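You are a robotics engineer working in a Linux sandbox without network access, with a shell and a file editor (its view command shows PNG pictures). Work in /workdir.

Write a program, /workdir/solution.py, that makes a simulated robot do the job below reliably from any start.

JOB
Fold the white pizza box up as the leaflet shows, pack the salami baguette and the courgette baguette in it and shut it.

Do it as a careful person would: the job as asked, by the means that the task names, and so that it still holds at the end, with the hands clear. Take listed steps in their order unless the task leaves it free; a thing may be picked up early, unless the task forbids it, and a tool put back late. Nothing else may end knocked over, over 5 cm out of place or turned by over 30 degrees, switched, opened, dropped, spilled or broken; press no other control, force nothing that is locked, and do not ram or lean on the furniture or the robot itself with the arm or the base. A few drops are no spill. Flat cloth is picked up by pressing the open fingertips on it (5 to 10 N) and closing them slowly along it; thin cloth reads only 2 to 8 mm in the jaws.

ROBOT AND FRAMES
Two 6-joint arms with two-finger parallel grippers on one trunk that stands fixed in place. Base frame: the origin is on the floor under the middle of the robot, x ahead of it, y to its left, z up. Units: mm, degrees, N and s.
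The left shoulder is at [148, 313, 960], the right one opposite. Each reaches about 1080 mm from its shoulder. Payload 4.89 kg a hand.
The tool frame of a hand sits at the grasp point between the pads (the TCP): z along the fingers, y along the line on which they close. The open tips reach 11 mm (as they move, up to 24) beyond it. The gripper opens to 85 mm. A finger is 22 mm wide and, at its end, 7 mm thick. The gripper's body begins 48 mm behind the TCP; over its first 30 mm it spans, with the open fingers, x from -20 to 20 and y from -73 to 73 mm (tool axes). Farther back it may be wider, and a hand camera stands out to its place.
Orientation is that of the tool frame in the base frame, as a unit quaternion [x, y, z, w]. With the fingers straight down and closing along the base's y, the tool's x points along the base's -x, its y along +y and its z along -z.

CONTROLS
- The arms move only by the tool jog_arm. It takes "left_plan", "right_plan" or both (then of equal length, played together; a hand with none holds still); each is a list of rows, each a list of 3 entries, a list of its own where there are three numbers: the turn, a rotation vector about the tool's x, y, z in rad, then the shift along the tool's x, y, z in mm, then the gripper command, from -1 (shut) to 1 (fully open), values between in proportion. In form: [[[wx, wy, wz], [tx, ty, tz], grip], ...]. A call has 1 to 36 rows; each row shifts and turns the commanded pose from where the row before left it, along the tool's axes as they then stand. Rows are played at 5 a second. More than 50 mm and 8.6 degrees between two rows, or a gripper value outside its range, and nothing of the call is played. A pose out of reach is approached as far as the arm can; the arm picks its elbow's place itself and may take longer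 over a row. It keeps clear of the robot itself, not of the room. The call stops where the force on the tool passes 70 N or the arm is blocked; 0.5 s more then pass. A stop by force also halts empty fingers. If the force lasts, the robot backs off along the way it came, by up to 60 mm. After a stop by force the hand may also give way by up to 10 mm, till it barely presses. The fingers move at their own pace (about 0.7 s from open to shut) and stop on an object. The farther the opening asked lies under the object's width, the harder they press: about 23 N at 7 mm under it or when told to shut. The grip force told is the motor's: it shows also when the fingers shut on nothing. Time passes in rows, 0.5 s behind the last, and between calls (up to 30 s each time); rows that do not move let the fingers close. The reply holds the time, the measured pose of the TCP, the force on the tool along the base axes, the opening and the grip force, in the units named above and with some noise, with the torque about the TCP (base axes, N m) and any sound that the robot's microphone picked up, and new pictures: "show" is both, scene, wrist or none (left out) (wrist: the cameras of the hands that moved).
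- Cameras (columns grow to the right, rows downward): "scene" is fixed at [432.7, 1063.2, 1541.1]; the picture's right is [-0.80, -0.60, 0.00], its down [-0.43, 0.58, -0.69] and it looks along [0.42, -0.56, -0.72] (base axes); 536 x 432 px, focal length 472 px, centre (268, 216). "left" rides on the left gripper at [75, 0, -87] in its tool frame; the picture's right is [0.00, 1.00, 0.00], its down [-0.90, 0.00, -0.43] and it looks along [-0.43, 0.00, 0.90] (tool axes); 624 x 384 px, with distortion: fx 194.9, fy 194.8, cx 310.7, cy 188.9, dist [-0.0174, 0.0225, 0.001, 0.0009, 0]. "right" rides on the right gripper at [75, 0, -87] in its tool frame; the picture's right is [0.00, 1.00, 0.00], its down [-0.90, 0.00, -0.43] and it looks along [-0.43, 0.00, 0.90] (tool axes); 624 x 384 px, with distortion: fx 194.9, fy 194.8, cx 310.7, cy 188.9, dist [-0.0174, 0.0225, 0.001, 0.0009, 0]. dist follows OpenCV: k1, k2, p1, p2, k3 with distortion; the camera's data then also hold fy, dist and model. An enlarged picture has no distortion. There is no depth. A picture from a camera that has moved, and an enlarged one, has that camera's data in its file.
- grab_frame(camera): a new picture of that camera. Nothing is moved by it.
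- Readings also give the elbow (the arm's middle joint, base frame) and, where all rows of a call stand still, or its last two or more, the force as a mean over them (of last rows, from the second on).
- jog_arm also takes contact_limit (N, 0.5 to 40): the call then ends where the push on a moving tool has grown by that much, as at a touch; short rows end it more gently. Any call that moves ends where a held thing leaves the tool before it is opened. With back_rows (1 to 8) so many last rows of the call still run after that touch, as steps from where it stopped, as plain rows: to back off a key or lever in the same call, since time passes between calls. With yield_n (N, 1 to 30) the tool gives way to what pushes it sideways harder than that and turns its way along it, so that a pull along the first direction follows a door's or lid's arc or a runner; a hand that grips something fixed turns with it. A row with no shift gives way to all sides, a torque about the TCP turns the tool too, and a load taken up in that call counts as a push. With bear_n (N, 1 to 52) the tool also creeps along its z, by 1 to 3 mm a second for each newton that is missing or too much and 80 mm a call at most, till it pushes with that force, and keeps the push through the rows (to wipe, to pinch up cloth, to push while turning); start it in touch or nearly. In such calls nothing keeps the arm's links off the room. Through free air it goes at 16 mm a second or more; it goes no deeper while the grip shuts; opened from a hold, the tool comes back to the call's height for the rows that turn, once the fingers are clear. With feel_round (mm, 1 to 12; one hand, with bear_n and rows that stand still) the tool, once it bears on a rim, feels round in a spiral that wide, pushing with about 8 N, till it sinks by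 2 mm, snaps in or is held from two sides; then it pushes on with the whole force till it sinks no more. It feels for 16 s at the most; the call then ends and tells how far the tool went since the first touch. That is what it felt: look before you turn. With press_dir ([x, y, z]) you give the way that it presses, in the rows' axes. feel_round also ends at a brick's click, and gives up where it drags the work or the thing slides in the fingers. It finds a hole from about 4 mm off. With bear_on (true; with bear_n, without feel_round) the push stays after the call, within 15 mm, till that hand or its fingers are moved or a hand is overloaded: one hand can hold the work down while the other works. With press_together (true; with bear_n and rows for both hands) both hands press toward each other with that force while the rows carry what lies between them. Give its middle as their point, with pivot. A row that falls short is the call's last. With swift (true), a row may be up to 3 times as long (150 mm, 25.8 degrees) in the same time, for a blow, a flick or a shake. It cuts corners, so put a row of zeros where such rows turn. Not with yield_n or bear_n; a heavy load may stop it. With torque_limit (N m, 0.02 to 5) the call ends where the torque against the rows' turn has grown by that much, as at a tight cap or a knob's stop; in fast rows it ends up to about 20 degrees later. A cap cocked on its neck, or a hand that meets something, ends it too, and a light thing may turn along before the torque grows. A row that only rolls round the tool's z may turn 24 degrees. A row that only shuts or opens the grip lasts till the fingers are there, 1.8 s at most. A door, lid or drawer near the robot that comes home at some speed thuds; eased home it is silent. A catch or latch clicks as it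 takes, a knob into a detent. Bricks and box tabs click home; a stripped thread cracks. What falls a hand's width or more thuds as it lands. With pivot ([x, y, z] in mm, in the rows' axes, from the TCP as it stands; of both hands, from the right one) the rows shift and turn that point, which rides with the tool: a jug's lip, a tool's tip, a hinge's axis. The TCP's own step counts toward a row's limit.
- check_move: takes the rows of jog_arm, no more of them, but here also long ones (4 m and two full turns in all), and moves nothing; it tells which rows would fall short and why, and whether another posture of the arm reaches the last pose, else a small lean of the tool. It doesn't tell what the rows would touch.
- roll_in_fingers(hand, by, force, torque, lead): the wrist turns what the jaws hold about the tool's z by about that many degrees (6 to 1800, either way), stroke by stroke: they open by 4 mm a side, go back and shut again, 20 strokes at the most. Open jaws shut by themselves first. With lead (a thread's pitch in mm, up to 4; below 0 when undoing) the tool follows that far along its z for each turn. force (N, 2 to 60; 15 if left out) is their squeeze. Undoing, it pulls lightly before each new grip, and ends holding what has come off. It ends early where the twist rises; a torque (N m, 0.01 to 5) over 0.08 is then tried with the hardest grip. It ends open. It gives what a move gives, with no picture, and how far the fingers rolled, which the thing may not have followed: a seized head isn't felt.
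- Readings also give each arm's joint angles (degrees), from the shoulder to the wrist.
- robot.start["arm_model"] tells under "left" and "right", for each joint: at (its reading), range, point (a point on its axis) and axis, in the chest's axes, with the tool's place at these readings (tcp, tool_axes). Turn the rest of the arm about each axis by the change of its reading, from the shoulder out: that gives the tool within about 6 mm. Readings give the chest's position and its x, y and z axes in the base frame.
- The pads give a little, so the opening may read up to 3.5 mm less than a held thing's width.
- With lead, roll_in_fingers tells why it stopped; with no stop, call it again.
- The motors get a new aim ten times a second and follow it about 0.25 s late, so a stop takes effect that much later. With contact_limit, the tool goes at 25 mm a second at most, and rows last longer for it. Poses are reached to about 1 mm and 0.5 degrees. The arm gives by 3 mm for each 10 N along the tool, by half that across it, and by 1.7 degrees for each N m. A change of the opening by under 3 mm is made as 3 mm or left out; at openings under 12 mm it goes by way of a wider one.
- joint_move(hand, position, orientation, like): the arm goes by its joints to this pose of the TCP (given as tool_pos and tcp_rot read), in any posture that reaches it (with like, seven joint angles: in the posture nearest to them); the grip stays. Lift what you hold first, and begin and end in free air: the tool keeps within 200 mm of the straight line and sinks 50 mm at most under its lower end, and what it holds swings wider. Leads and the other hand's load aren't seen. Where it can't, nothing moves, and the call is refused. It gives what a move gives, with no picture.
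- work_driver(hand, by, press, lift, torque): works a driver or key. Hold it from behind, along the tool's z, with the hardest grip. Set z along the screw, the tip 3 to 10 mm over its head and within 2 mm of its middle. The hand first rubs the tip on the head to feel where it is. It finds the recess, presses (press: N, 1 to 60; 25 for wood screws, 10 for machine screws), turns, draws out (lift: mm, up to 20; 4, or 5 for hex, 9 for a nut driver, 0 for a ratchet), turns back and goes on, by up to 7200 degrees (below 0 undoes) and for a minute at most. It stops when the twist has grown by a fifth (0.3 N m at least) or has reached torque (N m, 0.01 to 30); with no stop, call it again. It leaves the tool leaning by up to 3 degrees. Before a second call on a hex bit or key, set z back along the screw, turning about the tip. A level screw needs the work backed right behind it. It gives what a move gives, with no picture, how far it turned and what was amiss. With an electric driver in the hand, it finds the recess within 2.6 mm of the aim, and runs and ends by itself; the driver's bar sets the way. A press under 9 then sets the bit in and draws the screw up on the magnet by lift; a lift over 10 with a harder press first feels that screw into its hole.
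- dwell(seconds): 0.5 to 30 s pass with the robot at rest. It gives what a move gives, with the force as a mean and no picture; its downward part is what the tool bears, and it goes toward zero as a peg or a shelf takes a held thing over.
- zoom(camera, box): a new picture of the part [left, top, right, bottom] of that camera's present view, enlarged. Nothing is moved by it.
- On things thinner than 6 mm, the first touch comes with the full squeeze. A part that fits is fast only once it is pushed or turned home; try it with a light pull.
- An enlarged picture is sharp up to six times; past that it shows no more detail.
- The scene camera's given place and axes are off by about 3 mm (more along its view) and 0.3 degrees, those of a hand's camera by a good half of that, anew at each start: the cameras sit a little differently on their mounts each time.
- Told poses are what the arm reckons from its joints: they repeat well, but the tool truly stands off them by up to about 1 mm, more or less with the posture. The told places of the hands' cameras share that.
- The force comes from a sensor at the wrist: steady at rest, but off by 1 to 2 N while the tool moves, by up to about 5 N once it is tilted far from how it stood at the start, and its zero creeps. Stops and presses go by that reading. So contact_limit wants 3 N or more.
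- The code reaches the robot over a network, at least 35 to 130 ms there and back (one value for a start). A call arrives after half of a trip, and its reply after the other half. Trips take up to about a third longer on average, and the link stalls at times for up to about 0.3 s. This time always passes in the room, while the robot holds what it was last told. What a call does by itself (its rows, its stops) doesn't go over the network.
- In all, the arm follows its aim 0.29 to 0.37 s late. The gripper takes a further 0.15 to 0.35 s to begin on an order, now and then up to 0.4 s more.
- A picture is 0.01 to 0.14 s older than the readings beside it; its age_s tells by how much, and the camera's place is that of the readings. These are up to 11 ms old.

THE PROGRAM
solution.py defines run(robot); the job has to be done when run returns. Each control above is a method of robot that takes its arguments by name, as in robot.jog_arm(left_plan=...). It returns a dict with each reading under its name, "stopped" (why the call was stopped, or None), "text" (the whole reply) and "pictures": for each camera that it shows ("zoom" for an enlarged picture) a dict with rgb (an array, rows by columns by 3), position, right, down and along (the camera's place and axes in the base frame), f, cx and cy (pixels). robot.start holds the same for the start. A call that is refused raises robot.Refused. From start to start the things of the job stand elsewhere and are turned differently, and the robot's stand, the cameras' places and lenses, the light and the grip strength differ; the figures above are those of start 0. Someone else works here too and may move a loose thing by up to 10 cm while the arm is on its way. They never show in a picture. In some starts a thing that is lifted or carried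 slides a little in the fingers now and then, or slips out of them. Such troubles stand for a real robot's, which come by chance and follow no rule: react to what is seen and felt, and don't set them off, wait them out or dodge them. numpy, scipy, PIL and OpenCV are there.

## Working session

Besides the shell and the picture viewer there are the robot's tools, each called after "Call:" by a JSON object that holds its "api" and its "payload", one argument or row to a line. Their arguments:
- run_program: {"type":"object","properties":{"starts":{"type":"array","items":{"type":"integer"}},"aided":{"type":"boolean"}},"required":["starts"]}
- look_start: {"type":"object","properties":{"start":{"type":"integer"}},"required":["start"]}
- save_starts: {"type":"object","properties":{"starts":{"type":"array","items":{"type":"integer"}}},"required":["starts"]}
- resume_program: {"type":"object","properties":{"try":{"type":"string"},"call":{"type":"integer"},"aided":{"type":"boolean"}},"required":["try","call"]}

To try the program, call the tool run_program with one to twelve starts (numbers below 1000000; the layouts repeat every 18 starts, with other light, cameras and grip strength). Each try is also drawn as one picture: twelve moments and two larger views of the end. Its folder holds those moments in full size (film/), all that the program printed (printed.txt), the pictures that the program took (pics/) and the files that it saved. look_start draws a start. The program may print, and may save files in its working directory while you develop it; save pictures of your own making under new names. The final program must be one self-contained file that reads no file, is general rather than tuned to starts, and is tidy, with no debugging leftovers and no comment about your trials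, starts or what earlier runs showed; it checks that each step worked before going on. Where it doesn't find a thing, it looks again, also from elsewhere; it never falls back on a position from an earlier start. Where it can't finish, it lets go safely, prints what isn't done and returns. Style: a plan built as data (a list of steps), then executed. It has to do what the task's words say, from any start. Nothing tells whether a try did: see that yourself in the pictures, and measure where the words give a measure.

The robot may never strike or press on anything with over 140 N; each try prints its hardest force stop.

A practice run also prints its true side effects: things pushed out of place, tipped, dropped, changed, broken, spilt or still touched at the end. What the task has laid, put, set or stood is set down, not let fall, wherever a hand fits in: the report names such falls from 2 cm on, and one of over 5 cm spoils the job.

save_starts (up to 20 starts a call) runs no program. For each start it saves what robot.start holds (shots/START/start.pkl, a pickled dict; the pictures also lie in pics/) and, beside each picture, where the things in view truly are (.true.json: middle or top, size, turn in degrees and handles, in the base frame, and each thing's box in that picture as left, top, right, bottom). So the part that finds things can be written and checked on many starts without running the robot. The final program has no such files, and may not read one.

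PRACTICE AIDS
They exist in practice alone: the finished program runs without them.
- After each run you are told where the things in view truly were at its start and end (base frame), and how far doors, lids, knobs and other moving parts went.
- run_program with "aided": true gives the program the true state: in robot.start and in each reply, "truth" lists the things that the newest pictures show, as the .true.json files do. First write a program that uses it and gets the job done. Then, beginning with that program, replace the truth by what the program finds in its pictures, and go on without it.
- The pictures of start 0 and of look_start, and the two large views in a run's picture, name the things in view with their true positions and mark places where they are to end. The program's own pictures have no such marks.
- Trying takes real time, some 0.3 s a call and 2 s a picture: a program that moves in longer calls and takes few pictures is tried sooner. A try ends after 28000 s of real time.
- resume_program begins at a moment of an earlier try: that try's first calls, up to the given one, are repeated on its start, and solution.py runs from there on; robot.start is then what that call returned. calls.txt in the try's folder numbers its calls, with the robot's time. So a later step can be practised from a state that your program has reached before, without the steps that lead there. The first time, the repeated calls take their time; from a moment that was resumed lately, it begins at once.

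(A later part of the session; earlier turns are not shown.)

```bash
cd /workdir && cat src/c2_state.py src/d_job.py
```

```text
# ---------------------------------------------------------------- what is known

LEFT_ARM_AXIS = np.array([60.0, 420.0])
RIGHT_REST = pose(DOWN, (520, -120, 1040))


class Job:
    """The two hands, and what is known of the scene."""

    def __init__(self, robot):
        self.robot = robot
        self.left, self.right = Hand(robot, "left"), Hand(robot, "right")
        self.box = self.edge = None
        self.food = {}
        self.hold = None
        self.clicked = self.carrying = False

    def holds(self, food):
        """Whether a baguette lies on the floor of the box."""
        ends = apply(np.linalg.inv(self.box.base) @ food.frame, [(u, 0, 0) for u in (-41, 41)])
        return bool(np.all(np.abs(ends) < (70, 70, 12)))

    def free_right(self):
        if self.hold not in (None, "thumb"):
            self.right.grip(30)
        if self.hold is not None:
            self.right.move([(backed(self.right.aim, 70), None, 15)])
            self.right.travel(backed(raised(self.right.aim, 25), 80), RIGHT_REST)
        self.hold = None

    def free_left(self):
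        hand = self.left
        hand.aim = hand.pose
        if self.carrying:
            hand.move([(raised(hand.aim, self.box.z + tip(FOOD[1]) - hand.aim[2, 3]), None, 3)], touch=3)
            self.carrying = False
        if hand.aim[2, 3] < self.box.z + 250:
            hand.grip(min(max(hand.width + 8, 24), 85))
            hand.move([(backed(hand.aim, 40), None, 10), (raised(backed(hand.aim, 40), 60), None, 20)], give=np.inf)
            hand.aim = hand.pose

    def let_go(self):
        """Set down what is carried, open both hands and take them clear of the box."""
        for release in (self.free_left, self.free_right):
            with suppress(Trouble, self.robot.Refused):
                release()

    def view(self, point, yaw, height):
        """An enlarged picture from the left hand's camera, from a height over a point."""
        R = rot(Z, yaw)
        spot = np.array(point, float) + R @ (45, 0, height - 87)
        way = spot[:2] - LEFT_ARM_AXIS
        spot[:2] = LEFT_ARM_AXIS + way * min(1, 790 / np.linalg.norm(way))
        goal = pose(R @ DOWN, spot)
        climb = np.clip(spot[2] - self.left.aim[2, 3] - 100, 0, 80)
        self.left.travel(raised(self.left.aim, climb), goal, width=85)
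        self.left.wait(0.5)
        return self.robot.zoom(camera="left", box=[156, 0, 468, 192])["pictures"]["zoom"]

# ---------------------------------------------------------------- moving and holding the box

# Where the box lies for each part of the work: its distance from the table's edge, its y and its turn.
# What is gripped by its faces has to overhang the table, and what is pressed on has to lie on it.
# The second row is the change that keeps it in reach, for every 50 mm that the table stands beyond x = 600.
STATIONS = {
    "walls": ((65, 525, -30), (-20, 0, 0)),
    "lid": ((85, 460, 18), (-25, -12, 5)),
    "wings": ((118, 460, 0), (-5, 0, 0)),
    "filling": ((118, 460, 0), (-18, -10, 12)),
}
BOARD_REACH = (95, 70)  # how far round a baguette its board may reach, with a margin


def clear_y(job, places):
    """The least y at which the box is clear of the baguettes' board in all these places."""
    rim = np.vstack([apply(job.box.at((x, 0, yaw)).frame(name), EDGES[name].points)
                     for x, _, yaw in places for name in EDGES])
    boards = [np.linalg.inv(food.frame) for food in job.food.values() if not job.holds(food)]
    for y in max(place[1] for place in places) + np.arange(0, 100, 4):
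        if not any(np.all(np.abs(apply(board, rim + y * Y)[:, :2]) < BOARD_REACH, axis=1).any() for board in boards):
            break
    return y


def station(job, name):
    x, y, yaw = np.array([1, np.clip((job.edge - 600) / 50, 0, 1.3)]) @ STATIONS[name]
    return np.array([job.edge + x, clear_y(job, [(job.edge + x, y, yaw)]), yaw])


def lies_at(job, name):
    return np.all(np.abs(job.box.place - station(job, name)) < (12, 30, 5))


def slide(job, hand, goal, lift=0.0, pace=8):
    """Move the box, round the board, with a hand that has hold of it."""
    start = job.box.place
    lane = clear_y(job, np.linspace(start, goal, 7))
    keys = [start, goal]
    if lane > max(start[1], goal[1]):
        keys[1:1] = [np.array([x, lane, yaw]) for x, _, yaw in keys]
    counts = [int(np.abs((b - a) / (pace, pace, 2)).max()) + 1 for a, b in zip(keys, keys[1:])]
    hold = np.linalg.inv(job.box.base) @ hand.aim
    job.box = job.box.at(goal)
    hand.move([(raised(job.box.at(k).base @ hold, lift), None) for k in [start, *ramp(keys, counts)]]
              + [(job.box.base @ hold, None), STILL])


def pin_floor(job):
    """Press two fingertips of the left hand on the box's floor, which also tells the table's height."""
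    hand, width = job.left, 50
    spot = job.box.base @ placed(DOWN, (15, 20, CARD - 0.5), (0, 0, tip(width)))
    hand.reach(raised(spot, 10), width)
    if not hand.move([(raised(spot, -12), None, 1)], touch=4):
        raise Trouble("the left hand felt no box under it")
    height = hand.pose[2, 3] - spot[2, 3]
    job.box = Box(*job.box.place, job.box.z + height, job.box.angles)
    hand.move([(raised(spot, height - 6), None, 2), STILL])


def near_crease(box):
    """The near side's crease, at the end where it comes closest to the robot."""
    return box.crease("near", np.clip(-8 * box.yaw, -55, 55))


def overhang(job):
    return job.edge - near_crease(job.box).frame[0, 3]


def drag_blank(job):
    """Pull the flat blank under two fingertips until its near side overhangs the table."""
    x, y, yaw = job.box.place + (1.06 * (overhang(job) - 10), 0, 0)
    pin_floor(job)
    slide(job, job.left, np.array([x, clear_y(job, [(x, max(y, 480), yaw)]), yaw]), pace=4)
    job.left.rise(60)


def carry(job, name):
    """Move the box to a station by a standing wall."""
    job.free_right()
    hand, box = job.left, job.box
    if wall_locked(job):
        grasp, thickness = box.crease("front", 35).jaws(90, 9, (-3, 0, 27)), (5, 13)
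    else:
        grasp, thickness = box.crease("near").pinch(box["near"], 24), (1.5, 6)
    hand.reach(backed(grasp, 45), 30)
    hand.move([(grasp, None, 8)])
    hand.grip(SHUT)
    hand.expect(*thickness, "wall")
    slide(job, hand, station(job, name), lift=1)
    hand.let_go(24)


def vise(job):
    """The right hand grips the flat inner wall where it overhangs the table."""
    if job.hold != "vise":
        job.free_right()
        hand, grasp = job.right, job.box.base @ placed(rot(X, 90) @ DOWN, (-20, -168, CARD / 2), (0, 0, tip(CARD)))
        hand.travel(raised(backed(grasp, 100), 100), backed(grasp, 70), width=40)
        hand.move([(grasp, None, 15)])
        job.hold = "vise"
        hand.grip(SHUT)
        hand.expect(1.5, 6, "inner wall")


def clamp(job):
    """The right hand grips the near side of the tray."""
    if job.hold != "clamp":
        job.free_right()
        hand = job.right
        grasp = placed(dipped(job.box, 45), apply(job.box.base, (-91.5, -47, 32)), (0, 0, tip(CARD)))
        hand.travel(raised(backed(grasp, 60), 80), raised(grasp, 35), width=30)
        hand.move([(grasp, None, 10)])
        job.hold = "clamp"
        hand.grip(SHUT)
        hand.expect(1.5, 8, "side wall")


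def dipped(box, dip):
    """The right hand pointing at the front wall, dipping by an angle."""
    return box.base[:3, :3] @ rot(X, 90 - dip) @ rot(Z, 90) @ DOWN


def on_wall_top(box, along, inset, dip):
    """The shut right fingers with their lower edge on top of the front wall, inset from its crease."""
    return placed(dipped(box, dip), apply(box.base, (along, inset - 96.5, WALL_TOP - 1)), (11, 0, tip(SHUT)))


# ---------------------------------------------------------------- folding

def sweep(hand, pose_at, keys, counts, width=None, **options):
    """Move through the poses that a function gives from key to key."""
    return hand.move([(pose_at(*np.atleast_1d(k)), width) for k in ramp(keys, counts)], **options)


def overbend(hand, pose_at, start, peak, seconds):
    """Bend a gripped panel to a peak, hold it there, and ease it back to where it will rest."""
    rest = SET * peak
    sweep(hand, pose_at, [start, peak], [int(abs(peak - start) / 4) + 1])
    hand.wait(seconds)
    sweep(hand, pose_at, [peak, rest], [int((peak - rest) / 5) + 1])
    return rest


def take(hand, crease, angle, slope, radius):
    """Slide the jaws at a slope over a panel's free edge, and grip the panel at that slope."""
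    overlap = crease.length - radius
    spread = overlap * sind(slope - angle) / cosd(slope - angle)
    width = max(spread + 14, 26)
    under = (crease.point(angle, crease.length, -1) - overlap * np.array([cosd(slope), 0, sind(slope)])
             + (width - spread - 6) / 2 * np.array([sind(slope), 0, -cosd(slope)]))
    astride, grasp = crease.jaws(slope, width, under, finger=1), crease.pinch(slope, radius)
    hand.reach(backed(astride, overlap + 10), width, above=25)
    hand.move([(astride, None, 10), STILL, (backed(grasp, tip(width) - tip(CARD)), None, 5), (grasp, SHUT)])
    hand.grip(SHUT)
    hand.expect(1.5, 6, "card")


def fold_side(job, name):
    hand, angle, radius = job.left, job.box[name], 26
    crease = near_crease(job.box) if name == "near" else job.box.crease(name, -50)
    slope = max(angle, 40 if name == "near" else 54)
    if name == "far" and angle < 35:
        vise(job)
        flat, tilt = job.right.aim, job.box.base @ about(np.array([-91.5, 0, 0]), Y, -10) @ np.linalg.inv(job.box.base)
        job.right.move([(tilt @ flat, None)], turn=2.5)
        take(hand, crease.moved(tilt), angle, max(angle, slope - 10), radius)
        job.right.move([(flat, 30)] + [STILL] * 3)
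        job.hold = "open"
        hand.move([(crease.pinch(slope, radius), None, 8)])
    else:
        take(hand, crease, angle, slope, radius)
    rest = overbend(hand, lambda a: crease.pinch(a, radius), slope, 149, 15)
    hand.let_go(24)
    job.box = job.box.bent(**{name: rest})


def fold_ear(job, name):
    vise(job)
    hand, panel = job.left, PANELS[name]
    side, end = np.sign(panel.hinge[0]), panel.out[1]
    hold = placed(axes(-end * Z, -side * X), (side * 119.5, end * 137.2, CARD / 2), (0, 0, tip(CARD)))

    def pinch(angle):
        return job.box.bent(**{name: angle}).frame(name) @ hold

    start = job.box[name]
    hand.reach(backed(pinch(start), 40), 26)
    hand.move([(pinch(start), None, 12)])
    hand.grip(SHUT)
    hand.expect(1.5, 6, "ear")
    rest = overbend(hand, pinch, start, 152, 10)
    hand.let_go(14, 50)
    job.box = job.box.bent(**{name: rest})


def crease_inner_wall(job):
    """Bend the inner wall's crease first, or the front wall would roll over at the other crease alone."""
    job.free_right()
    crease, angle = job.box.crease("inner", -10), job.box["inner"]
    slope = max(angle, 40)
    take(job.left, crease, angle, slope, 21)
    overbend(job.left, lambda a: crease.pinch(a, 21), slope, 90, 3)
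    job.left.let_go(30)
    job.box = job.box.bent(inner=45)


def on_inner_wall(front, top, inner, radius):
    """A point in the middle of the inner wall's card, in the frame of the front wall's crease."""
    angles, lengths = np.cumsum([front, top, inner]), (PANELS["front"].length, PANELS["top"].length, radius)
    return np.array([cosd(angles) @ lengths, 0, CARD / 2 + sind(angles) @ lengths])


def roll_front_wall(job):
    """The right hand pushes the front wall up, the left one squeezes the inner wall down over the ears,
    and the right one presses the tabs home."""
    left, right = job.left, job.right
    job.free_right()
    pin_floor(job)
    pushed, squeezed = job.box.crease("front", -55), job.box.crease("front", 35)

    def push(front, top, inner, dip, gap=0.0):
        top, inner, radius = (top, inner, 22) if job.box["top"] + job.box["inner"] < 85 else (0, 0, -17)
        angle = front + top + inner
        outward = np.array([sind(angle), 0, -cosd(angle)])
        point = apply(pushed.frame, on_inner_wall(front, top, inner, radius) + (5.5 + gap) * outward)
        return placed(dipped(job.box, dip), point, (7 * np.clip(-4 * cosd(angle - dip), -1, 1), 0, tip(SHUT) - 4))

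    def squeeze(angle):
        top = np.interp(angle, (235, 260, 270), (13, 50, 60))
        point = on_inner_wall(90, top, angle - 90 - top, 33) + CARD / 2 * np.array([sind(angle), 0, -cosd(angle)])
        slope = np.interp(angle, (180, 225), (78, 90))
        width = np.interp(angle, (180, 205), (8, 0)) + (CARD / 2 - point[0]) / sind(slope)
        return squeezed.jaws(slope, width, point, finger=-1), width

    keys = [(0, 0, 48, 0), (25, 6, 60, 0), (55, 8, 68, 0), (93, 10, 76, 15), (94, 13, 82, 26)]
    keys = [k for k in [keys[0], *ramp(keys, (8, 8, 10, 4))] if k[0] > min(job.box["front"], 90) - 10]
    start = push(*keys[0], gap=8)
    right.travel(raised(backed(start, 80), 80), backed(start, 40), width=SHUT)
    job.hold = "thumb"
    right.move([(start, None, 15)])
    right.move([(push(*k), None) for k in keys[1:]])
    left.rise(100)
    astride = squeezed.jaws(78, 48, (-34, 0, 59), finger=-1)
    left.travel(raised(astride, 40), width=48)
    left.move([(astride, None, 10), (raised(astride, -5), None, 3), STILL])
    right.move([(backed(raised(right.aim, 20), 20), None, 5)])
    left.move([squeeze(a) for a in np.linspace(186, 270, 25)[1:]])
    left.settle()
    left.expect(5, 13, "rolled wall")
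    job.box = job.box.bent(front=90, top=90, inner=90)
    lacking = job.edge + 25 - apply(job.box.base, (-50, -93, 0))[0]
    slide(job, left, job.box.place + (*job.box.base[:2, 0] * lacking / job.box.base[0, 0], 0))
    touch = on_wall_top(job.box, -50, 7.5, 26)
    right.move([(raised(touch, 15), None, 10), (raised(touch, 6), None, 5)])
    right.sounds, unloaded = "", right.wait(1)
    for depth in range(6, 46, 3):
        right.move([(raised(touch, -depth), None, 2), STILL], give=50)
        if np.linalg.norm(right.wait(0.5) - unloaded) > (38 if "click" in right.sounds else 55):
            break
    right.wait(5)
    job.clicked = "click" in right.sounds
    right.move([(raised(touch, 15), None, 4)])
    job.free_right()
    left.let_go(30)


def catch(hand, crease_at, radius, slope, heights, swing=0):
    """Push the lid down with one fingertip on a panel of it, then shut the other finger under that panel."""
    low = crease_at(heights[1])
    width = (low.length + 8 - radius) / sind(slope)
    pinned = low.jaws(slope, width, low.point(0, radius, 1), -1, swing)

    def pin(angle):
        return pose(p=apply(crease_at(angle).frame, low.point(0, radius, 1))
                    - apply(low.frame, low.point(0, radius, 1))) @ pinned

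    hand.reach(raised(pin(heights[0]), 10), width, above=25)
    sweep(hand, pin, [heights[0] + 1, heights[1]], [8])
    hand.move([(low.jaws(slope, 2 * width / 3, low.point(slope / 3, radius, 1), -1, swing), SHUT),
               (low.jaws(slope, CARD, low.point(slope, radius, 1), -1, swing), SHUT)])
    hand.grip(SHUT)
    hand.expect(1.5, 6, "card")


def raise_lid(job):
    """Stand the back wall and the lid up by the near wing, which works their creases in."""
    clamp(job)
    hand, box, slope, radius, swing = job.left, job.box, 40, 17, 25

    def wing(back, lid=0):
        return box.bent(back=back, lid=lid).crease("near wing", -5)

    def pinch(back, lid):
        return wing(back, lid).pinch(slope, radius, swing)

    catch(hand, wing, radius, slope, (box["back"] + 10, 0.7), swing)
    sweep(hand, pinch, [(0.7, 0), (20, 10), (88, 10)], (6, 18))
    hand.wait(2)
    sweep(hand, pinch, [(88, 10), (40, 0)], [10])
    hand.let_go(30)
    job.box = box.bent(back=32)


def fold_lid_panel(job, name, along, radius, slope, low, high, peak):
    """Fold a wing or the flap, with the lid pushed down to low degrees for the grip and at high for the bend."""
    clamp(job)
    hand, box = job.left, job.box

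    def crease_at(back):
        return box.bent(back=back, lid=0).crease(name, along)

    def pinch(angle):
        return crease_at(np.interp(angle, (slope, 95), (low, high))).pinch(angle, radius)

    if box[name] < 35:
        catch(hand, crease_at, radius, slope, (box["back"] + box["lid"] + 5, low))
        start = slope
    else:
        start = max(box[name], slope)
        crease = box.crease(name, along)
        take(hand, crease, box[name], start, radius)
        hand.move([(pinch(start), None, 8)], turn=3)
    rest = overbend(hand, pinch, start, peak, 6)
    hand.move([(crease_at(max(high, 20)).pinch(rest, radius), None, 10)], turn=3)
    hand.let_go(20)
    job.box = box.bent(**{name: rest})


def press_wing(job, name):
    """With the lid on the table, press a standing wing over by its edge, farther than a grip can bend it."""
    job.free_right()
    hand, box = job.left, job.box
    start, peak, raised_lid = max(box[name], 85), 158, box["back"] + box["lid"] + 4

    def on_edge(back, angle, depth):
        crease = box.bent(back=back, lid=0).crease(name)
        point = apply(crease.frame, crease.point(angle, crease.length) + (0, 0, CARD / 2 * abs(cosd(angle)) - depth))
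        return placed(box.base[:3, :3] @ DOWN, point, (0, 0, tip(SHUT)))

    hand.reach(on_edge(raised_lid, start, -20), SHUT)
    sweep(hand, on_edge, [(raised_lid, start, -20), (raised_lid, start, 0), (0, start, 0), (0, start, 2), (0, peak, 2)],
          (2, 8, 1, 15))
    hand.wait(10)
    sweep(hand, on_edge, [(0, peak, 1), (0, SET * peak, 1), (raised_lid, SET * peak, 0)], (9, 6))
    hand.rise(30)
    job.box = box.bent(**{name: SET * peak})


# ---------------------------------------------------------------- packing and shutting

def pack(job, name):
    job.free_right()
    hand, box = job.left, job.box
    food = job.look_at_food(name)
    inside = [apply(np.linalg.inv(box.base), f.frame[:3, 3])[0] for f in job.food.values() if job.holds(f)]
    side = -np.sign(inside[0]) if inside else 1
    turn = wrap(food.yaw - box.yaw, 180)
    grasp = placed(rot(Z, box.yaw + turn) @ DOWN, food.frame[:3, 3] + 3 * Z, (0, 0, tip(FOOD[1])))
    goal = box.base @ placed(rot(Z, np.copysign(90, turn)) @ DOWN, (36 * side, 0, CARD + 3), (0, 0, tip(FOOD[1])))
    hand.reach(raised(grasp, 35), 72)
    hand.move([(grasp, None, 10), (None, 56), STILL, STILL])
    empty = hand.wait(1)
    hand.grip(FOOD[1] - 2)
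    print("grip", hand.width, hand.squeeze)
    height = box.z + WALL_TOP + 18 + tip(FOOD[1])
    hand.move([(raised(grasp, 6), None, 3), STILL])
    print("weight", hand.wait(1) - empty, hand.width, hand.squeeze)
    hand.move([(raised(grasp, height - grasp[2, 3]), None, 15)])
    hand.travel(raised(goal, height - goal[2, 3]), pace=20)
    print("over", hand.wait(1) - empty, hand.width, hand.squeeze)
    hand.move([(raised(goal, 8), None, 12), (goal, None, 3), STILL])
    hand.grip(57)
    hand.rise(80)


def shut_lid(job):
    """The left hand brings the lid over and steers its flap in behind the front wall; the right holds the tray."""
    left, right, box = job.left, job.right, job.box
    across, span = 20, 58

    def hook(back, lid, reach, tilt, width):
        """One finger behind the lid, which reaches that far past its end."""
        frame, R = box.bent(back=back, lid=lid).frame("lid"), box.base[:3, :3] @ rot(X, -tilt) @ DOWN
        if back + lid < 90:
            return placed(R, apply(frame, (across, 329.5, 0)), (0, width / 2, tip(width) - reach)), width
        return placed(R, apply(frame, (across, 329.5 - reach, 0)), (0, width / 2, tip(width))), width

    def lift(back, lid):
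        return hook(back, lid, 16, np.clip(90 - back - lid, 0, 45), 70)

    def fork(lid, flap):
        """One fingertip on the lid and the other on the flap."""
        shape = box.bent(back=88, lid=lid, flap=flap)
        upper, lower = apply(shape.frame("lid"), (across, 328 - span, 0)), apply(shape.frame("flap"), (across, 350, 0))
        width = np.linalg.norm(upper - lower)
        way = (upper - lower) / width
        return placed(axes(way, np.cross(way, box.base[:3, 0])), (upper + lower) / 2, (0, 0, tip(width))), width

    def tilt_of(M):
        return np.degrees(np.arcsin(-box.base[:3, 1] @ M[:3, 2]))

    def follow(way, **options):
        if left.move(way + [STILL], touch=14, **options):
            raise Trouble("the lid jams")

    job.free_right()
    low = min(8, box["back"] + box["lid"] - 2)
    under = lift(low, 0)[0]
    left.travel(box.base @ pose(DOWN, (across, 300, 290)), width=70)
    left.reach(backed(under, 40), 70, above=50)
    touch = on_wall_top(box, -83, 2.5, 32)
    right.travel(raised(backed(touch, 60), 80), raised(touch, 15), width=SHUT)
    job.hold = "thumb"
    right.move([(raised(touch, 5), None, 5), (raised(touch, -10), None, 3)])
    left.move([(under, None, 10)] + [lift(*k) for k in ramp([(low, 0), (60, 10), (88, 10)], (16, 8))])
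    flap = box["flap"] - 6
    gripping, guiding = fork(62, flap), fork(83, 118)
    keys = [(10, 16, 0, 70), (22, 30, 35, 85), (35, span, 42, 85), (60, span, 25, 85), (62, span, tilt_of(gripping[0]), 85)]
    left.move([hook(88, *k) for k in ramp(keys, (8, 8, 8, 4))] + [gripping, STILL, STILL], turn=4)
    follow([fork(*k) for k in ramp([(62, flap), (64, 78), (72, 118), (83, 118)], (5, 14, 10))])
    keys = [(83, span, tilt_of(guiding[0]), guiding[1]), (83, span, 5, 85), (92, span, 3, 85)]
    left.move([hook(88, *k) for k in ramp(keys[:2], [6])] + [STILL] * 2)
    right.move([(raised(touch, 8), None, 5)])
    job.free_right()
    follow([hook(88, *k) for k in ramp(keys[1:], [6])])
    left.move([(raised(left.aim, -5), None, 2), STILL, STILL, (raised(left.aim, 10), None, 3)])
    left.rise(60)
    job.box = box.bent(back=88, lid=93, flap=87)
```

```bash
cd /workdir && cat src/e_plan.py dev/shim.py dev/resume.py dev/build.sh
```

```text
# ---------------------------------------------------------------- the plan

Step = namedtuple("Step", "what done station do args")


def rests(name, low, high):
    return lambda job: low <= job.box[name] <= high


def side_overhangs(job):
    return -4 < overhang(job) < 30


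def wall_locked(job):
    return job.clicked and job.box["front"] > 80


def packed(name):
    return lambda job: job.holds(job.food[name])


def lid_shut(job):
    return job.box["back"] + job.box["lid"] > 172


PLAN = [
    Step("bring the blank to the table's edge", side_overhangs, None, drag_blank, ()),
    Step("fold the near side up", rests("near", 85, 95), None, fold_side, ("near",)),
    Step("fold the far side up", rests("far", 85, 95), "walls", fold_side, ("far",)),
    *[Step(f"fold the {ear} in", rests(ear, 87, 99), "walls", fold_ear, (ear,))
      for ear in ("far front ear", "far back ear", "near back ear", "near front ear")],
    Step("crease the inner wall", rests("inner", 35, 100), "walls", crease_inner_wall, ()),
    Step("fold the front wall up and roll it over into its slots", wall_locked, "walls", roll_front_wall, ()),
    Step("raise the back wall and the lid", rests("back", 15, 60), "lid", raise_lid, ()),
    Step("fold the near wing", rests("near wing", 70, 110), "lid", fold_lid_panel, ("near wing", 0, 19, 45, 14, 25, 143)),
    Step("fold the far wing", rests("far wing", 70, 110), "lid", fold_lid_panel, ("far wing", 15, 19, 57, 12, 25, 143)),
    Step("fold the flap", rests("flap", 58, 80), "lid", fold_lid_panel, ("flap", 0, 20, 50, 10, 4, 118)),
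    Step("press the near wing square", rests("near wing", 91, 110), "wings", press_wing, ("near wing",)),
    Step("press the far wing square", rests("far wing", 91, 110), "wings", press_wing, ("far wing",)),
    Step("pack the salami baguette", packed(SALAMI), "filling", pack, (SALAMI,)),
    Step("pack the courgette baguette", packed(COURGETTE), "filling", pack, (COURGETTE,)),
    Step("shut the lid", lid_shut, "filling", shut_lid, ()),
]
TRIES = 5


def carry_out(job, step):
    """Do a step at its station until its test is passed, looking again after every move."""
    for _ in range(TRIES):
        if step.done(job):
            return
        try:
            if step.station and not lies_at(job, step.station):
                carry(job, step.station)
            else:
                step.do(job, *step.args)
        except Trouble as trouble:
            print(f"Trying to {step.what}: {trouble}.")
            job.let_go()
        job.look()
    if not step.done(job):
        raise Trouble(f"could not {step.what}")


def run(robot):
    job, pending = Job(robot), list(PLAN)
    try:
        job.survey()
        while pending:
            carry_out(job, pending[0])
            pending.pop(0)
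        print("The box is folded, packed and shut.")
    except (Trouble, robot.Refused) as trouble:
        print(f"Stopped: {trouble}. Not done: {'; '.join(step.what for step in pending)}.")
    job.let_go()

# ================= dev shim: truth-fed look, saves pictures with truth
import pickle, os
TN={'left side':'near','right side':'far','left front ear':'near front ear','left back ear':'near back ear','right front ear':'far front ear','right back ear':'far back ear','front wall':'front','wall top':'top','inner wall':'inner','back wall':'back','lid':'lid','lid flap':'flap','left lid wing':'near wing','right lid wing':'far wing'}
FIX={}; TRUTH={}; LOG=open('log.txt','w'); FRESH=set(); CLOCK=[0]
def note(r):
    CLOCK[0]=r.get('clock',CLOCK[0])
    for t in r.get('truth',[]) or []:
        n=t['name'].replace('white pizza box ',''); TRUTH[n]=t; FRESH.add(n)
    return r
import builtins
def print(*a): builtins.print(*a,file=LOG,flush=True); (str(a[0]).startswith(('Try','Stop','The box')) and builtins.print(str(a[0])[:150]))
class Spy:
    def __init__(s,r): s._r=r; s.start=note(r.start); s.Refused=r.Refused; s.n=0
    def __getattr__(s,k):
        f=getattr(s._r,k)
        def g(**kw):
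            r=note(f(**kw)); s.n+=1
            if r.get('stopped') and 'held thing' not in r['stopped']: print('   [%d] STOP'%s.n,r['stopped'][:70])
            for q in r:
                if 'reach' in q or q=='heard': print('   [%d]'%s.n,q,r[q])
            return r
        return g
def true_box(z=740):
    t=TRUTH['white pizza box']; ds=[]
    for n,sg in (('left side',(0,1)),('right side',(0,-1)),('front wall',(-1,0)),('back wall',(1,0))):
        if n in FRESH:
            a=TRUTH[n]['axis']; ds.append(wrap(np.degrees(np.arctan2(a[1],a[0])-np.arctan2(sg[1],sg[0]))-t['yaw']))
    return Box(*t['centre'][:2],t['yaw']+(np.clip(np.mean(ds),-.5,.5) if ds else 0),z,{v:float(TRUTH[k]['now']) if k in TRUTH else FIX.get(v,0.) for k,v in TN.items()})
def true_food():
    return {n:Food(*TRUTH[n]['centre'][:2],TRUTH[n]['yaw'],TRUTH[n]['foot_top_z'][0]) for n in (SALAMI,COURGETTE) if n in TRUTH}
def brief(b): return '(%.1f %.1f %.1f z%.1f) '%(b.x,b.y,b.yaw,b.z)+' '.join('%s=%.0f'%(''.join(w[0] for w in n.split()) if ' ' in n else n,a) for n,a in b.angles.items() if abs(a)>1.5)
def save(job,kind,pic):
    b=true_box(); pb=job.box
    d=dict(kind=kind,pic=dict(pic),truth=dict(TRUTH),fresh=set(FRESH),box=(b.x,b.y,b.yaw,b.z,b.angles),prior=None if pb is None else (pb.x,pb.y,pb.yaw,pb.z,pb.angles),hold=job.hold,right=job.right.pose,left=job.left.pose,clock=CLOCK[0])
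    pickle.dump(d,open('look_%03d.pkl'%job.robot.n,'wb'))
def t_look(job):
    b=job.box; FRESH.clear()
    pic=job.view(b.middle,b.yaw,420); save(job,'box',pic)
    job.box=true_box(b.z); job.box.angles.update({v:b[v] for k,v in TN.items() if k not in FRESH}); job.food.update(true_food())
    print('[%d] t=%.0f'%(job.robot.n,CLOCK[0]),brief(job.box),'tilt',TRUTH['white pizza box']['tilt'])
def t_survey(job):
    note(job.robot.grab_frame(camera='scene'))
    job.right.travel(RIGHT_REST)
    job.left.travel(pose(DOWN,(760,480,1073)),width=85); job.left.wait(.5)
    save(job,'wide',job.robot.grab_frame(camera='left')['pictures']['left'])
    job.box=b=true_box(); job.edge=EDGE(job); job.food.update(true_food())
    for t in (-90,90): save(job,'calib',job.view(apply(b.base,(0,0,0)),b.yaw+t,420))
    job.look()
def t_food(job,name):
    f=job.food.get(name); p=(800,160,752) if f is None else (f.x,f.y,f.z); FRESH.clear()
    pic=job.view(p,0,270); save(job,'food',pic); job.food.update(true_food()); return job.food[name]
def EDGE(job): return 650 if np.hypot(job.box.x-835,job.box.y-558)<3 else 595
Job.look,Job.survey,Job.look_at_food=t_look,t_survey,t_food
_run=run
def run(robot): _run(Spy(robot))

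# ---- resume helper
def resume_at(first,edge=595,clicked=False,hold=None,z=739.9,last=None,angles={}):
    global PLAN
    k=[i for i,s in enumerate(PLAN) if first in s.what][0]
    e=None if last is None else [i for i,s in enumerate(PLAN) if last in s.what][0]+1
    PLAN=PLAN[k:e]
    def survey(job):
        note(job.robot.grab_frame(camera='scene'))
        job.box=true_box(z); FIX.update(angles); job.edge=edge; job.clicked=clicked; job.hold=hold
        if hold in ('vise','clamp'): job.right.opening=SHUT
        job.food.update(true_food()); job.look()
    Job.survey=survey
SHOTS=[]
def shot(job,cam,box,tag):
    from PIL import Image
    im=job.robot.zoom(camera=cam,box=[int(v) for v in box])['pictures']['zoom']['rgb']
    im=cv2.resize(im,(400,int(400*im.shape[0]/im.shape[1])),interpolation=cv2.INTER_AREA)
    im=np.ascontiguousarray(np.pad(im[:320],((0,max(0,320-len(im))),(0,0),(0,0))))
    cv2.putText(im,tag,(4,14),0,.5,(255,0,0),1); SHOTS.append(im)
    ims=SHOTS+[0*im]*(-len(SHOTS)%4)
    Image.fromarray(np.vstack([np.hstack(ims[i:i+4]) for i in range(0,len(ims),4)])).save('shots.png')
def trace(when,chunk=3,cam='left',box=(160,40,464,280)):
    """log truth between chunks of the moves chosen by when(hand,way,options)"""
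    plain=Hand.move
    def move(hand,way,**kw):
        if not when(hand,way,kw): return plain(hand,way,**kw)
        for i in range(0,len(way),chunk):
            r=plain(hand,way[i:i+chunk],**kw); F=hand.reply[hand.side+'_ft_force']
            shot(hand,cam,box,str(len(SHOTS))); b=true_box()
            print(len(SHOTS)-1,'wp',i+chunk,'F',F,'err',np.round(hand.pose[:3,3]-hand.aim[:3,3],1),'w',hand.width,'(%.0f %.0f %.1f)'%tuple(b.place),' '.join('%s=%.0f'%(n,b[n]) for n in ('near','far','top','back','lid','flap','near wing','far wing')))
            if r: return r
        return False
    Hand.move=move
#!/bin/bash
cd /workdir; cat src/a_geo.py src/b_hand.py $(ls src/c1_eye.py 2>/dev/null) src/c2_state.py src/d_job.py src/e_plan.py "$@" > solution.py; python3 -m py_compile solution.py && python3 -m pyflakes solution.py 2>/dev/null; true
```

```bash
cd /workdir && for s in 3 11; do echo "== $s"; cut -c1-220 runs/046_start$s/log.txt; done
```

```text
== 3
[14] t=21 (795.0 499.0 18.5 z740.0)  tilt 0
   [17] STOP stopped in row 15 (left hand): the force on the tool changed by as muc
[24] t=44 (690.0 494.0 16.3 z739.9)  tilt 0
[38] t=90 (689.0 493.0 16.3 z739.9) near=88 nbe=-12 tilt 0
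[50] t=116 (660.0 525.0 -29.9 z739.9) near=88 nbe=-12 tilt 0
[71] t=175 (662.0 527.0 -30.5 z739.9) near=87 far=88 nfe=-12 nbe=-12 ffe=-12 fbe=-12 tilt 0
[94] t=234 (662.0 527.0 -30.5 z739.9) near=87 far=88 nfe=-12 nbe=-12 ffe=90 fbe=-12 tilt 0
[109] t=276 (662.0 527.0 -30.5 z739.9) near=87 far=88 nfe=-12 nbe=-12 ffe=90 fbe=91 tilt 0
[124] t=318 (662.0 527.0 -30.7 z739.9) near=87 far=88 nfe=-12 nbe=91 ffe=90 fbe=91 tilt 0
[139] t=361 (662.0 527.0 -30.5 z739.9) near=87 far=88 nfe=90 nbe=91 ffe=90 fbe=91 tilt 0
[157] t=399 (664.0 529.0 -30.5 z739.9) near=87 far=88 nfe=90 nbe=90 ffe=90 fbe=91 inner=45 tilt 0
   [160] STOP stopped in row 14 (left hand): the force on the tool changed by as muc
   [184] heard click, click
[204] t=494 (707.0 501.0 -29.9 z740.0) near=90 far=90 nfe=90 nbe=90 ffe=90 fbe=91 front=90 top=93 inner=86 tilt 0
[216] t=517 (681.0 460.0 18.1 z740.0) near=90 far=90 nfe=90 nbe=90 ffe=90 fbe=91 front=90 top=91 inner=88 tilt 0
[235] t=558 (682.0 461.0 18.1 z740.0) near=89 far=90 nfe=90 nbe=90 ffe=90 fbe=90 front=89 top=91 inner=88 back=31 nw=21 tilt 0
[251] t=598 (682.0 461.0 18.1 z740.0) near=90 far=90 nfe=90 nbe=90 ffe=90 fbe=90 front=89 top=91 inner=88 back=23 nw=84 tilt 0
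[267] t=635 (681.0 461.0 18.1 z740.0) near=90 far=90 nfe=90 nbe=90 ffe=90 fbe=90 front=89 top=91 inner=88 back=21 nw=84 fw=74 tilt 0
[283] t=669 (681.0 461.0 18.1 z740.0) near=90 far=90 nfe=90 nbe=90 ffe=90 fbe=90 front=89 top=91 inner=88 back=12 flap=71 nw=84 fw=74 tilt 0
[299] t=700 (713.0 459.0 0.0 z740.0) near=90 far=90 nfe=90 nbe=90 ffe=90 fbe=90 front=89 top=89 inner=90 back=11 flap=68 nw=83 fw=74 tilt 0
[308] t=729 (712.0 460.0 0.6 z740.0) near=90 far=90 nfe=90 nbe=90 ffe=90 fbe=90 front=89 top=89 inner=90 back=8 flap=68 nw=94 fw=74 tilt 0
[317] t=758 (733.0 442.0 13.3 z740.0) near=90 far=90 nfe=90 nbe=90 ffe=90 fbe=90 front=89 top=89 inner=90 back=7 lid=-2 flap=68 nw=94 fw=58 tilt 0
[329] t=778 (711.0 460.0 0.5 z740.0) near=90 far=90 nfe=90 nbe=90 ffe=90 fbe=90 front=89 top=88 inner=92 back=8 lid=-2 flap=68 nw=94 fw=58 tilt 0
[338] t=807 (711.0 460.0 0.0 z740.0) near=90 far=90 nfe=90 nbe=90 ffe=90 fbe=90 front=89 top=88 inner=92 back=7 lid=-2 flap=68 nw=94 fw=58 tilt 0
[347] t=836 (711.0 460.0 0.0 z740.0) near=90 far=90 nfe=90 nbe=90 ffe=90 fbe=90 front=89 top=88 inner=92 back=7 lid=-2 flap=68 nw=94 fw=58 tilt 0
[356] t=866 (711.0 460.0 0.0 z740.0) near=90 far=90 nfe=90 nbe=90 ffe=90 fbe=90 front=89 top=88 inner=92 back=7 lid=-2 flap=68 nw=94 fw=58 tilt 0
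Stopped: could not press the far wing square. Not done: press the far wing square; pack the salami baguette; pack the courgette baguette; shut the lid.
== 11
[14] t=23 (732.0 605.0 -9.7 z740.0)  tilt 0
   [17] STOP stopped in row 13 (left hand): the force on the tool changed by as muc
[23] t=42 (684.0 607.0 -11.0 z740.1)  tilt 0
Trying to fold the near side up: the left hand holds no card: the fingers stand at 7.7 mm.
[34] t=64 (695.0 607.0 -9.8 z740.1) near=6 tilt 0
[49] t=111 (695.0 608.0 -9.7 z740.1) near=87 nfe=-11 nbe=-12 tilt 0
[61] t=135 (660.0 526.0 -29.5 z740.1) near=87 nfe=-11 nbe=-12 tilt 0
[82] t=193 (659.0 526.0 -29.4 z740.1) near=87 far=88 nfe=-11 nbe=-12 ffe=-12 fbe=-12 tilt 0
[105] t=252 (658.0 527.0 -28.6 z740.1) near=87 far=87 nfe=-11 nbe=-12 ffe=91 fbe=-12 tilt 0
[120] t=294 (658.0 527.0 -28.6 z740.1) near=87 far=87 nfe=-11 nbe=-12 ffe=91 fbe=91 tilt 0
[135] t=335 (658.0 527.0 -28.6 z740.1) near=87 far=87 nfe=-11 nbe=91 ffe=91 fbe=91 tilt 0
[150] t=377 (659.0 526.0 -29.4 z740.1) near=87 far=87 nfe=91 nbe=91 ffe=91 fbe=91 tilt 0
[168] t=415 (661.0 527.0 -29.5 z740.1) near=87 far=87 nfe=91 nbe=90 ffe=91 fbe=90 inner=45 tilt 0
   [171] STOP stopped in row 14 (left hand): the force on the tool changed by as muc
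   [194] heard click, click
[216] t=509 (708.0 500.0 -29.4 z740.2) near=90 far=90 nfe=91 nbe=90 ffe=90 fbe=90 front=90 top=93 inner=90 tilt 0
[228] t=533 (680.0 460.0 18.1 z740.2) near=90 far=90 nfe=91 nbe=90 ffe=90 fbe=90 front=90 top=91 inner=88 tilt 0
[248] t=575 (681.0 460.0 18.1 z740.2) near=89 far=90 nfe=90 nbe=90 ffe=90 fbe=90 front=89 top=91 inner=88 back=32 nw=21 tilt 0
[264] t=613 (680.0 460.0 18.1 z740.2) near=90 far=90 nfe=90 nbe=90 ffe=90 fbe=90 front=89 top=91 inner=88 back=22 nw=83 tilt 0
Trying to fold the far wing: the left hand holds no card: the fingers stand at 9.1 mm.
[281] t=646 (680.0 460.0 18.1 z740.2) near=92 far=90 nfe=90 nbe=90 ffe=90 fbe=90 front=89 top=91 inner=88 back=23 lid=-2 nw=83 fw=4 tilt 0
Trying to fold the far wing: the left hand holds no card: the fingers stand at 6.4 mm.
[301] t=686 (680.0 460.0 18.1 z740.2) near=92 far=90 nfe=90 nbe=90 ffe=90 fbe=90 front=89 top=91 inner=88 back=21 lid=-2 nw=83 fw=15 tilt 0
[321] t=732 (680.0 461.0 18.1 z740.2) near=90 far=90 nfe=90 nbe=90 ffe=90 fbe=90 front=89 top=91 inner=88 back=21 lid=-2 nw=83 fw=76 tilt 0
[337] t=766 (680.0 461.0 18.1 z740.2) near=90 far=90 nfe=90 nbe=90 ffe=90 fbe=90 front=89 top=91 inner=88 back=12 lid=-2 flap=71 nw=82 fw=76 tilt 0
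[353] t=796 (713.0 459.0 0.5 z740.2) near=90 far=90 nfe=90 nbe=90 ffe=90 fbe=90 front=89 top=89 inner=90 back=11 flap=67 nw=82 fw=76 tilt 0
[362] t=825 (713.0 461.0 1.5 z740.2) near=90 far=90 nfe=90 nbe=90 ffe=90 fbe=90 front=89 top=89 inner=90 back=8 lid=-2 flap=67 nw=95 fw=76 tilt 0
Trying to press the far wing square: the left hand fell short of its goal.
[371] t=844 (723.0 439.0 10.4 z740.2) near=90 far=90 nfe=90 nbe=90 ffe=90 fbe=90 front=89 top=89 inner=90 back=7 lid=-2 flap=67 nw=95 fw=76 tilt 0
[383] t=864 (713.0 460.0 0.0 z740.2) near=90 far=90 nfe=90 nbe=90 ffe=90 fbe=90 front=89 top=88 inner=92 back=7 lid=-2 flap=67 nw=95 fw=76 tilt 0
Trying to press the far wing square: the left hand fell short of its goal.
[392] t=883 (723.0 443.0 8.6 z740.2) near=90 far=90 nfe=90 nbe=90 ffe=90 fbe=90 front=89 top=88 inner=92 back=6 lid=-2 flap=67 nw=95 fw=76 tilt 0
[404] t=903 (713.0 460.0 0.0 z740.2) near=90 far=90 nfe=90 nbe=90 ffe=90 fbe=90 front=89 top=86 inner=94 back=6 lid=-2 flap=67 nw=95 fw=76 tilt 0
Trying to press the far wing square: the left hand fell short of its goal.
[413] t=922 (728.0 458.0 11.0 z740.2) near=90 far=90 nfe=90 nbe=90 ffe=90 fbe=90 front=89 top=86 inner=94 back=6 lid=-2 flap=67 nw=95 fw=76 tilt 0
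Stopped: could not press the far wing square. Not done: press the far wing square; pack the salami baguette; pack the courgette baguette; shut the lid.
```

```bash
cd /workdir && for s in 13 2; do echo "== $s"; cut -c1-220 runs/046_start$s/log.txt; done; ls runs/046_start3 | head -70; head -30 runs/046_start3/calls.txt | cut -c1-200
```

```text
== 13
[14] t=23 (853.0 483.0 -3.4 z740.0)  tilt 0
   [17] STOP stopped in row 14 (left hand): the force on the tool changed by as muc
[24] t=50 (679.0 493.0 -7.5 z740.6)  tilt 0
   [27] left hand out of reach, approached as far as the arm can row 1 (row 1: the arm would meet the robot's body; short by 3.0 mm and 0.0 degrees)
Trying to fold the near side up: the left hand fell short of its goal.
   [30] left hand out of reach, approached as far as the arm can row 2 (row 2: the arm would meet the robot's body; short by 5.0 mm and 0.0 degrees)
[33] t=66 (679.0 493.0 -7.5 z740.6)  tilt 0
   [36] left hand out of reach, approached as far as the arm can row 2 (row 2: the arm would meet the robot's body; short by 8.0 mm and 0.0 degrees)
Trying to fold the near side up: the left hand fell short of its goal.
   [39] left hand out of reach, approached as far as the arm can row 3 (row 3: the arm would meet the robot's body; short by 10.0 mm and 0.0 degrees)
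[42] t=82 (679.0 493.0 -7.5 z740.6)  tilt 0
   [45] left hand out of reach, approached as far as the arm can row 2 (row 2: the arm would meet the robot's body; short by 8.0 mm and 0.0 degrees)
Trying to fold the near side up: the left hand fell short of its goal.
   [48] left hand out of reach, approached as far as the arm can row 3 (row 3: the arm would meet the robot's body; short by 10.0 mm and 0.0 degrees)
[51] t=98 (679.0 493.0 -7.5 z740.6)  tilt 0
   [54] left hand out of reach, approached as far as the arm can row 2 (row 2: the arm would meet the robot's body; short by 5.0 mm and 0.0 degrees)
Trying to fold the near side up: the left hand fell short of its goal.
   [57] left hand out of reach, approached as far as the arm can row 3 (row 3: the arm would meet the robot's body; short by 8.0 mm and 0.0 degrees)
[60] t=114 (679.0 493.0 -7.5 z740.6)  tilt 0
[74] t=161 (679.0 494.0 -7.5 z740.6) near=88 nfe=-13 nbe=-13 tilt 0
[86] t=185 (662.0 525.0 -29.9 z740.6) near=88 nfe=-13 nbe=-13 tilt 0
[107] t=244 (662.0 527.0 -30.2 z740.6) near=88 far=88 nfe=-13 nbe=-13 ffe=-13 fbe=-13 tilt 0
[130] t=304 (663.0 527.0 -30.2 z740.6) near=88 far=88 nfe=-13 nbe=-13 ffe=90 fbe=-13 tilt 0
[145] t=346 (662.0 527.0 -30.2 z740.6) near=88 far=88 nfe=-13 nbe=-13 ffe=90 fbe=91 tilt 0
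[160] t=388 (662.0 527.0 -30.2 z740.6) near=88 far=88 nfe=-13 nbe=90 ffe=90 fbe=91 tilt 0
[175] t=431 (662.0 527.0 -30.2 z740.6) near=88 far=88 nfe=90 nbe=90 ffe=90 fbe=91 tilt 0
[193] t=469 (664.0 529.0 -29.9 z740.6) near=88 far=88 nfe=90 nbe=90 ffe=90 fbe=91 inner=45 tilt 0
   [196] STOP stopped in row 15 (left hand): the force on the tool changed by as muc
   [221] heard click, click
[240] t=561 (707.0 503.0 -29.5 z740.3) near=90 far=90 nfe=90 nbe=90 ffe=90 fbe=91 front=90 top=93 inner=86 tilt 0
[252] t=586 (679.0 459.0 18.1 z740.3) near=90 far=90 nfe=90 nbe=90 ffe=90 fbe=90 front=90 top=91 inner=88 tilt 0
[271] t=628 (680.0 460.0 18.1 z740.3) near=90 far=90 nfe=90 nbe=90 ffe=90 fbe=90 front=89 top=91 inner=88 back=32 tilt 0
[287] t=665 (680.0 459.0 18.1 z740.3) near=90 far=90 nfe=90 nbe=90 ffe=90 fbe=90 front=89 top=91 inner=88 back=21 nw=83 tilt 0
[303] t=702 (680.0 460.0 18.1 z740.3) near=90 far=90 nfe=90 nbe=90 ffe=90 fbe=90 front=89 top=91 inner=88 back=17 nw=83 fw=86 tilt 0
[319] t=735 (680.0 460.0 18.1 z740.3) near=90 far=90 nfe=90 nbe=90 ffe=90 fbe=90 front=89 top=91 inner=88 back=9 flap=71 nw=83 fw=86 tilt 0
[335] t=766 (713.0 459.0 0.0 z740.3) near=90 far=90 nfe=90 nbe=90 ffe=90 fbe=90 front=89 top=89 inner=90 back=8 flap=67 nw=83 fw=79 tilt 0
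[344] t=795 (713.0 460.0 0.6 z740.3) near=90 far=90 nfe=90 nbe=90 ffe=90 fbe=90 front=89 top=89 inner=90 back=6 lid=-2 flap=67 nw=96 fw=79 tilt 0
[353] t=825 (712.0 463.0 -0.6 z740.3) near=90 far=90 nfe=90 nbe=90 ffe=90 fbe=90 front=89 top=89 inner=90 back=5 lid=-2 flap=67 nw=96 fw=94 tilt 0
grip 48.4 3.3
weight [-0.07 -0.14 -0.61] 48.4 3.6
over [-0.15 -0.06 -0.93] 48.4 3.4
[375] t=866 (712.0 463.0 -0.6 z740.3) near=90 far=90 nfe=90 nbe=90 ffe=90 fbe=90 front=89 top=89 inner=90 back=5 lid=-2 flap=67 nw=96 fw=94 tilt 0
grip 49.1 4.9
weight [ 0.02 -0.35 -0.93] 48.8 4.6
over [-0.06 -0.29 -0.2 ] 48.8 5.3
[398] t=909 (712.0 463.0 -0.6 z740.3) near=90 far=90 nfe=90 nbe=90 ffe=90 fbe=90 front=89 top=89 inner=90 back=5 lid=-2 flap=67 nw=96 fw=94 tilt 0
[417] t=966 (711.0 464.0 0.0 z740.3) near=90 far=90 nfe=90 nbe=90 ffe=90 fbe=89 front=89 top=89 inner=90 back=88 lid=94 flap=85 nw=94 fw=94 tilt 0
The box is folded, packed and shut.
== 2
[14] t=23 (761.0 485.0 -28.1 z740.0)  tilt 0
   [17] STOP stopped in row 14 (left hand): the force on the tool changed by as muc
[23] t=44 (693.0 489.0 -29.9 z740.5)  tilt 0
[37] t=91 (692.0 490.0 -29.9 z740.5) near=88 nbe=-13 tilt 0
[49] t=114 (661.0 525.0 -29.9 z740.5) near=88 nbe=-13 tilt 0
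[70] t=174 (661.0 527.0 -30.2 z740.5) near=88 far=88 nfe=-13 nbe=-13 ffe=-13 fbe=-13 tilt 0
[93] t=236 (661.0 527.0 -29.9 z740.5) near=88 far=88 nfe=-13 nbe=-13 ffe=91 fbe=-13 tilt 0
[108] t=278 (661.0 527.0 -29.9 z740.5) near=88 far=88 nfe=-13 nbe=-13 ffe=91 fbe=91 tilt 0
[123] t=321 (661.0 527.0 -29.9 z740.5) near=88 far=88 nfe=-13 nbe=91 ffe=91 fbe=91 tilt 0
[138] t=364 (661.0 528.0 -29.9 z740.5) near=88 far=88 nfe=91 nbe=91 ffe=91 fbe=91 tilt 0
[156] t=403 (663.0 529.0 -29.9 z740.5) near=88 far=88 nfe=90 nbe=90 ffe=91 fbe=91 inner=45 tilt 0
   [159] STOP stopped in row 14 (left hand): the force on the tool changed by as muc
   [184] heard click, click
[203] t=496 (707.0 502.0 -29.5 z740.4) near=90 far=90 nfe=90 nbe=90 ffe=90 fbe=91 front=90 top=93 inner=90 tilt 0
[215] t=521 (680.0 460.0 18.1 z740.4) near=90 far=90 nfe=90 nbe=90 ffe=90 fbe=91 front=90 top=91 inner=88 tilt 0
[234] t=563 (680.0 461.0 18.1 z740.4) near=90 far=90 nfe=90 nbe=90 ffe=90 fbe=90 front=89 top=91 inner=88 back=31 tilt 0
[250] t=601 (680.0 461.0 18.5 z740.4) near=90 far=90 nfe=90 nbe=90 ffe=90 fbe=90 front=89 top=91 inner=88 back=24 nw=83 tilt 0
[266] t=638 (680.0 460.0 18.1 z740.4) near=90 far=90 nfe=90 nbe=90 ffe=90 fbe=90 front=89 top=91 inner=88 back=16 nw=83 fw=86 tilt 0
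[282] t=673 (680.0 460.0 18.1 z740.4) near=90 far=90 nfe=90 nbe=90 ffe=90 fbe=90 front=89 top=91 inner=88 back=9 flap=71 nw=83 fw=86 tilt 0
[298] t=704 (713.0 460.0 0.0 z740.4) near=90 far=90 nfe=90 nbe=90 ffe=90 fbe=90 front=89 top=89 inner=90 back=8 flap=68 nw=83 fw=78 tilt 0
[307] t=734 (713.0 460.0 0.6 z740.4) near=90 far=90 nfe=90 nbe=90 ffe=90 fbe=90 front=89 top=89 inner=90 back=6 flap=68 nw=95 fw=78 tilt 0
Trying to press the far wing square: the left hand fell short of its goal.
[316] t=754 (720.0 441.0 7.5 z740.4) near=90 far=90 nfe=90 nbe=90 ffe=90 fbe=90 front=89 top=89 inner=90 back=6 flap=68 nw=95 fw=78 tilt 0
[328] t=775 (712.0 460.0 0.0 z740.4) near=90 far=90 nfe=90 nbe=90 ffe=90 fbe=90 front=89 top=87 inner=92 back=6 flap=68 nw=94 fw=78 tilt 0
[337] t=804 (711.0 462.0 -1.7 z740.4) near=90 far=90 nfe=90 nbe=90 ffe=90 fbe=90 front=89 top=87 inner=92 back=5 flap=68 nw=94 fw=94 tilt 0
grip 49.1 2.9
weight [-0.1   0.18 -1.62] 49.1 2.5
over [-0.15 -0.51 -1.15] 49.1 2.7
[358] t=845 (711.0 462.0 -1.7 z740.4) near=90 far=90 nfe=90 nbe=90 ffe=90 fbe=90 front=89 top=87 inner=92 back=5 flap=68 nw=94 fw=94 tilt 0
grip 49.1 3.3
weight [ 0.02  0.1  -0.71] 49.1 2.7
over [ 0.22  0.3  -1.65] 49.1 3.0
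[379] t=885 (711.0 462.0 -1.7 z740.4) near=90 far=90 nfe=90 nbe=90 ffe=90 fbe=90 front=89 top=87 inner=92 back=5 flap=68 nw=94 fw=94 tilt 0
   [389] STOP stopped in row 9 (left hand): the force on the tool changed by as much
Trying to shut the lid: the lid jams.
[397] t=938 (713.0 471.0 -1.7 z740.4) near=90 far=90 nfe=90 nbe=88 ffe=90 fbe=89 front=89 top=87 inner=92 back=48 lid=45 flap=68 nw=94 fw=93 tilt 0
[416] t=996 (713.0 470.0 -3.4 z740.4) near=90 far=90 nfe=90 nbe=88 ffe=90 fbe=90 front=89 top=90 inner=89 back=88 lid=94 flap=85 nw=91 fw=90 tilt 0
The box is folded, packed and shut.
calls.txt
film
film.png
log.txt
look_005.pkl
look_008.pkl
look_011.pkl
look_014.pkl
look_024.pkl
look_038.pkl
look_050.pkl
look_071.pkl
look_094.pkl
look_109.pkl
look_124.pkl
look_139.pkl
look_157.pkl
look_204.pkl
look_216.pkl
look_235.pkl
look_251.pkl
look_267.pkl
look_283.pkl
look_299.pkl
look_308.pkl
look_317.pkl
look_329.pkl
look_338.pkl
look_347.pkl
look_356.pkl
pics
printed.txt
solution.py
1 0.1 s grab_frame
2 1.8 s jog_arm
3 3.9 s jog_arm
4 5.0 s dwell
5 5.1 s grab_frame
6 8.2 s jog_arm
7 9.3 s dwell
8 9.4 s zoom
9 15.3 s jog_arm
10 16.4 s dwell
11 16.5 s zoom
12 20.0 s jog_arm
13 21.1 s dwell
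14 21.2 s zoom
15 23.3 s jog_arm
16 24.9 s jog_arm
17 28.4 s jog_arm
18 30.8 s jog_arm
19 37.9 s jog_arm
20 39.1 s jog_arm
21 40.3 s jog_arm
22 42.8 s jog_arm
23 43.9 s dwell
24 44.0 s zoom
25 47.8 s jog_arm
26 48.7 s jog_arm
27 52.4 s jog_arm
28 54.0 s jog_arm
29 55.0 s dwell
30 61.4 s jog_arm
```

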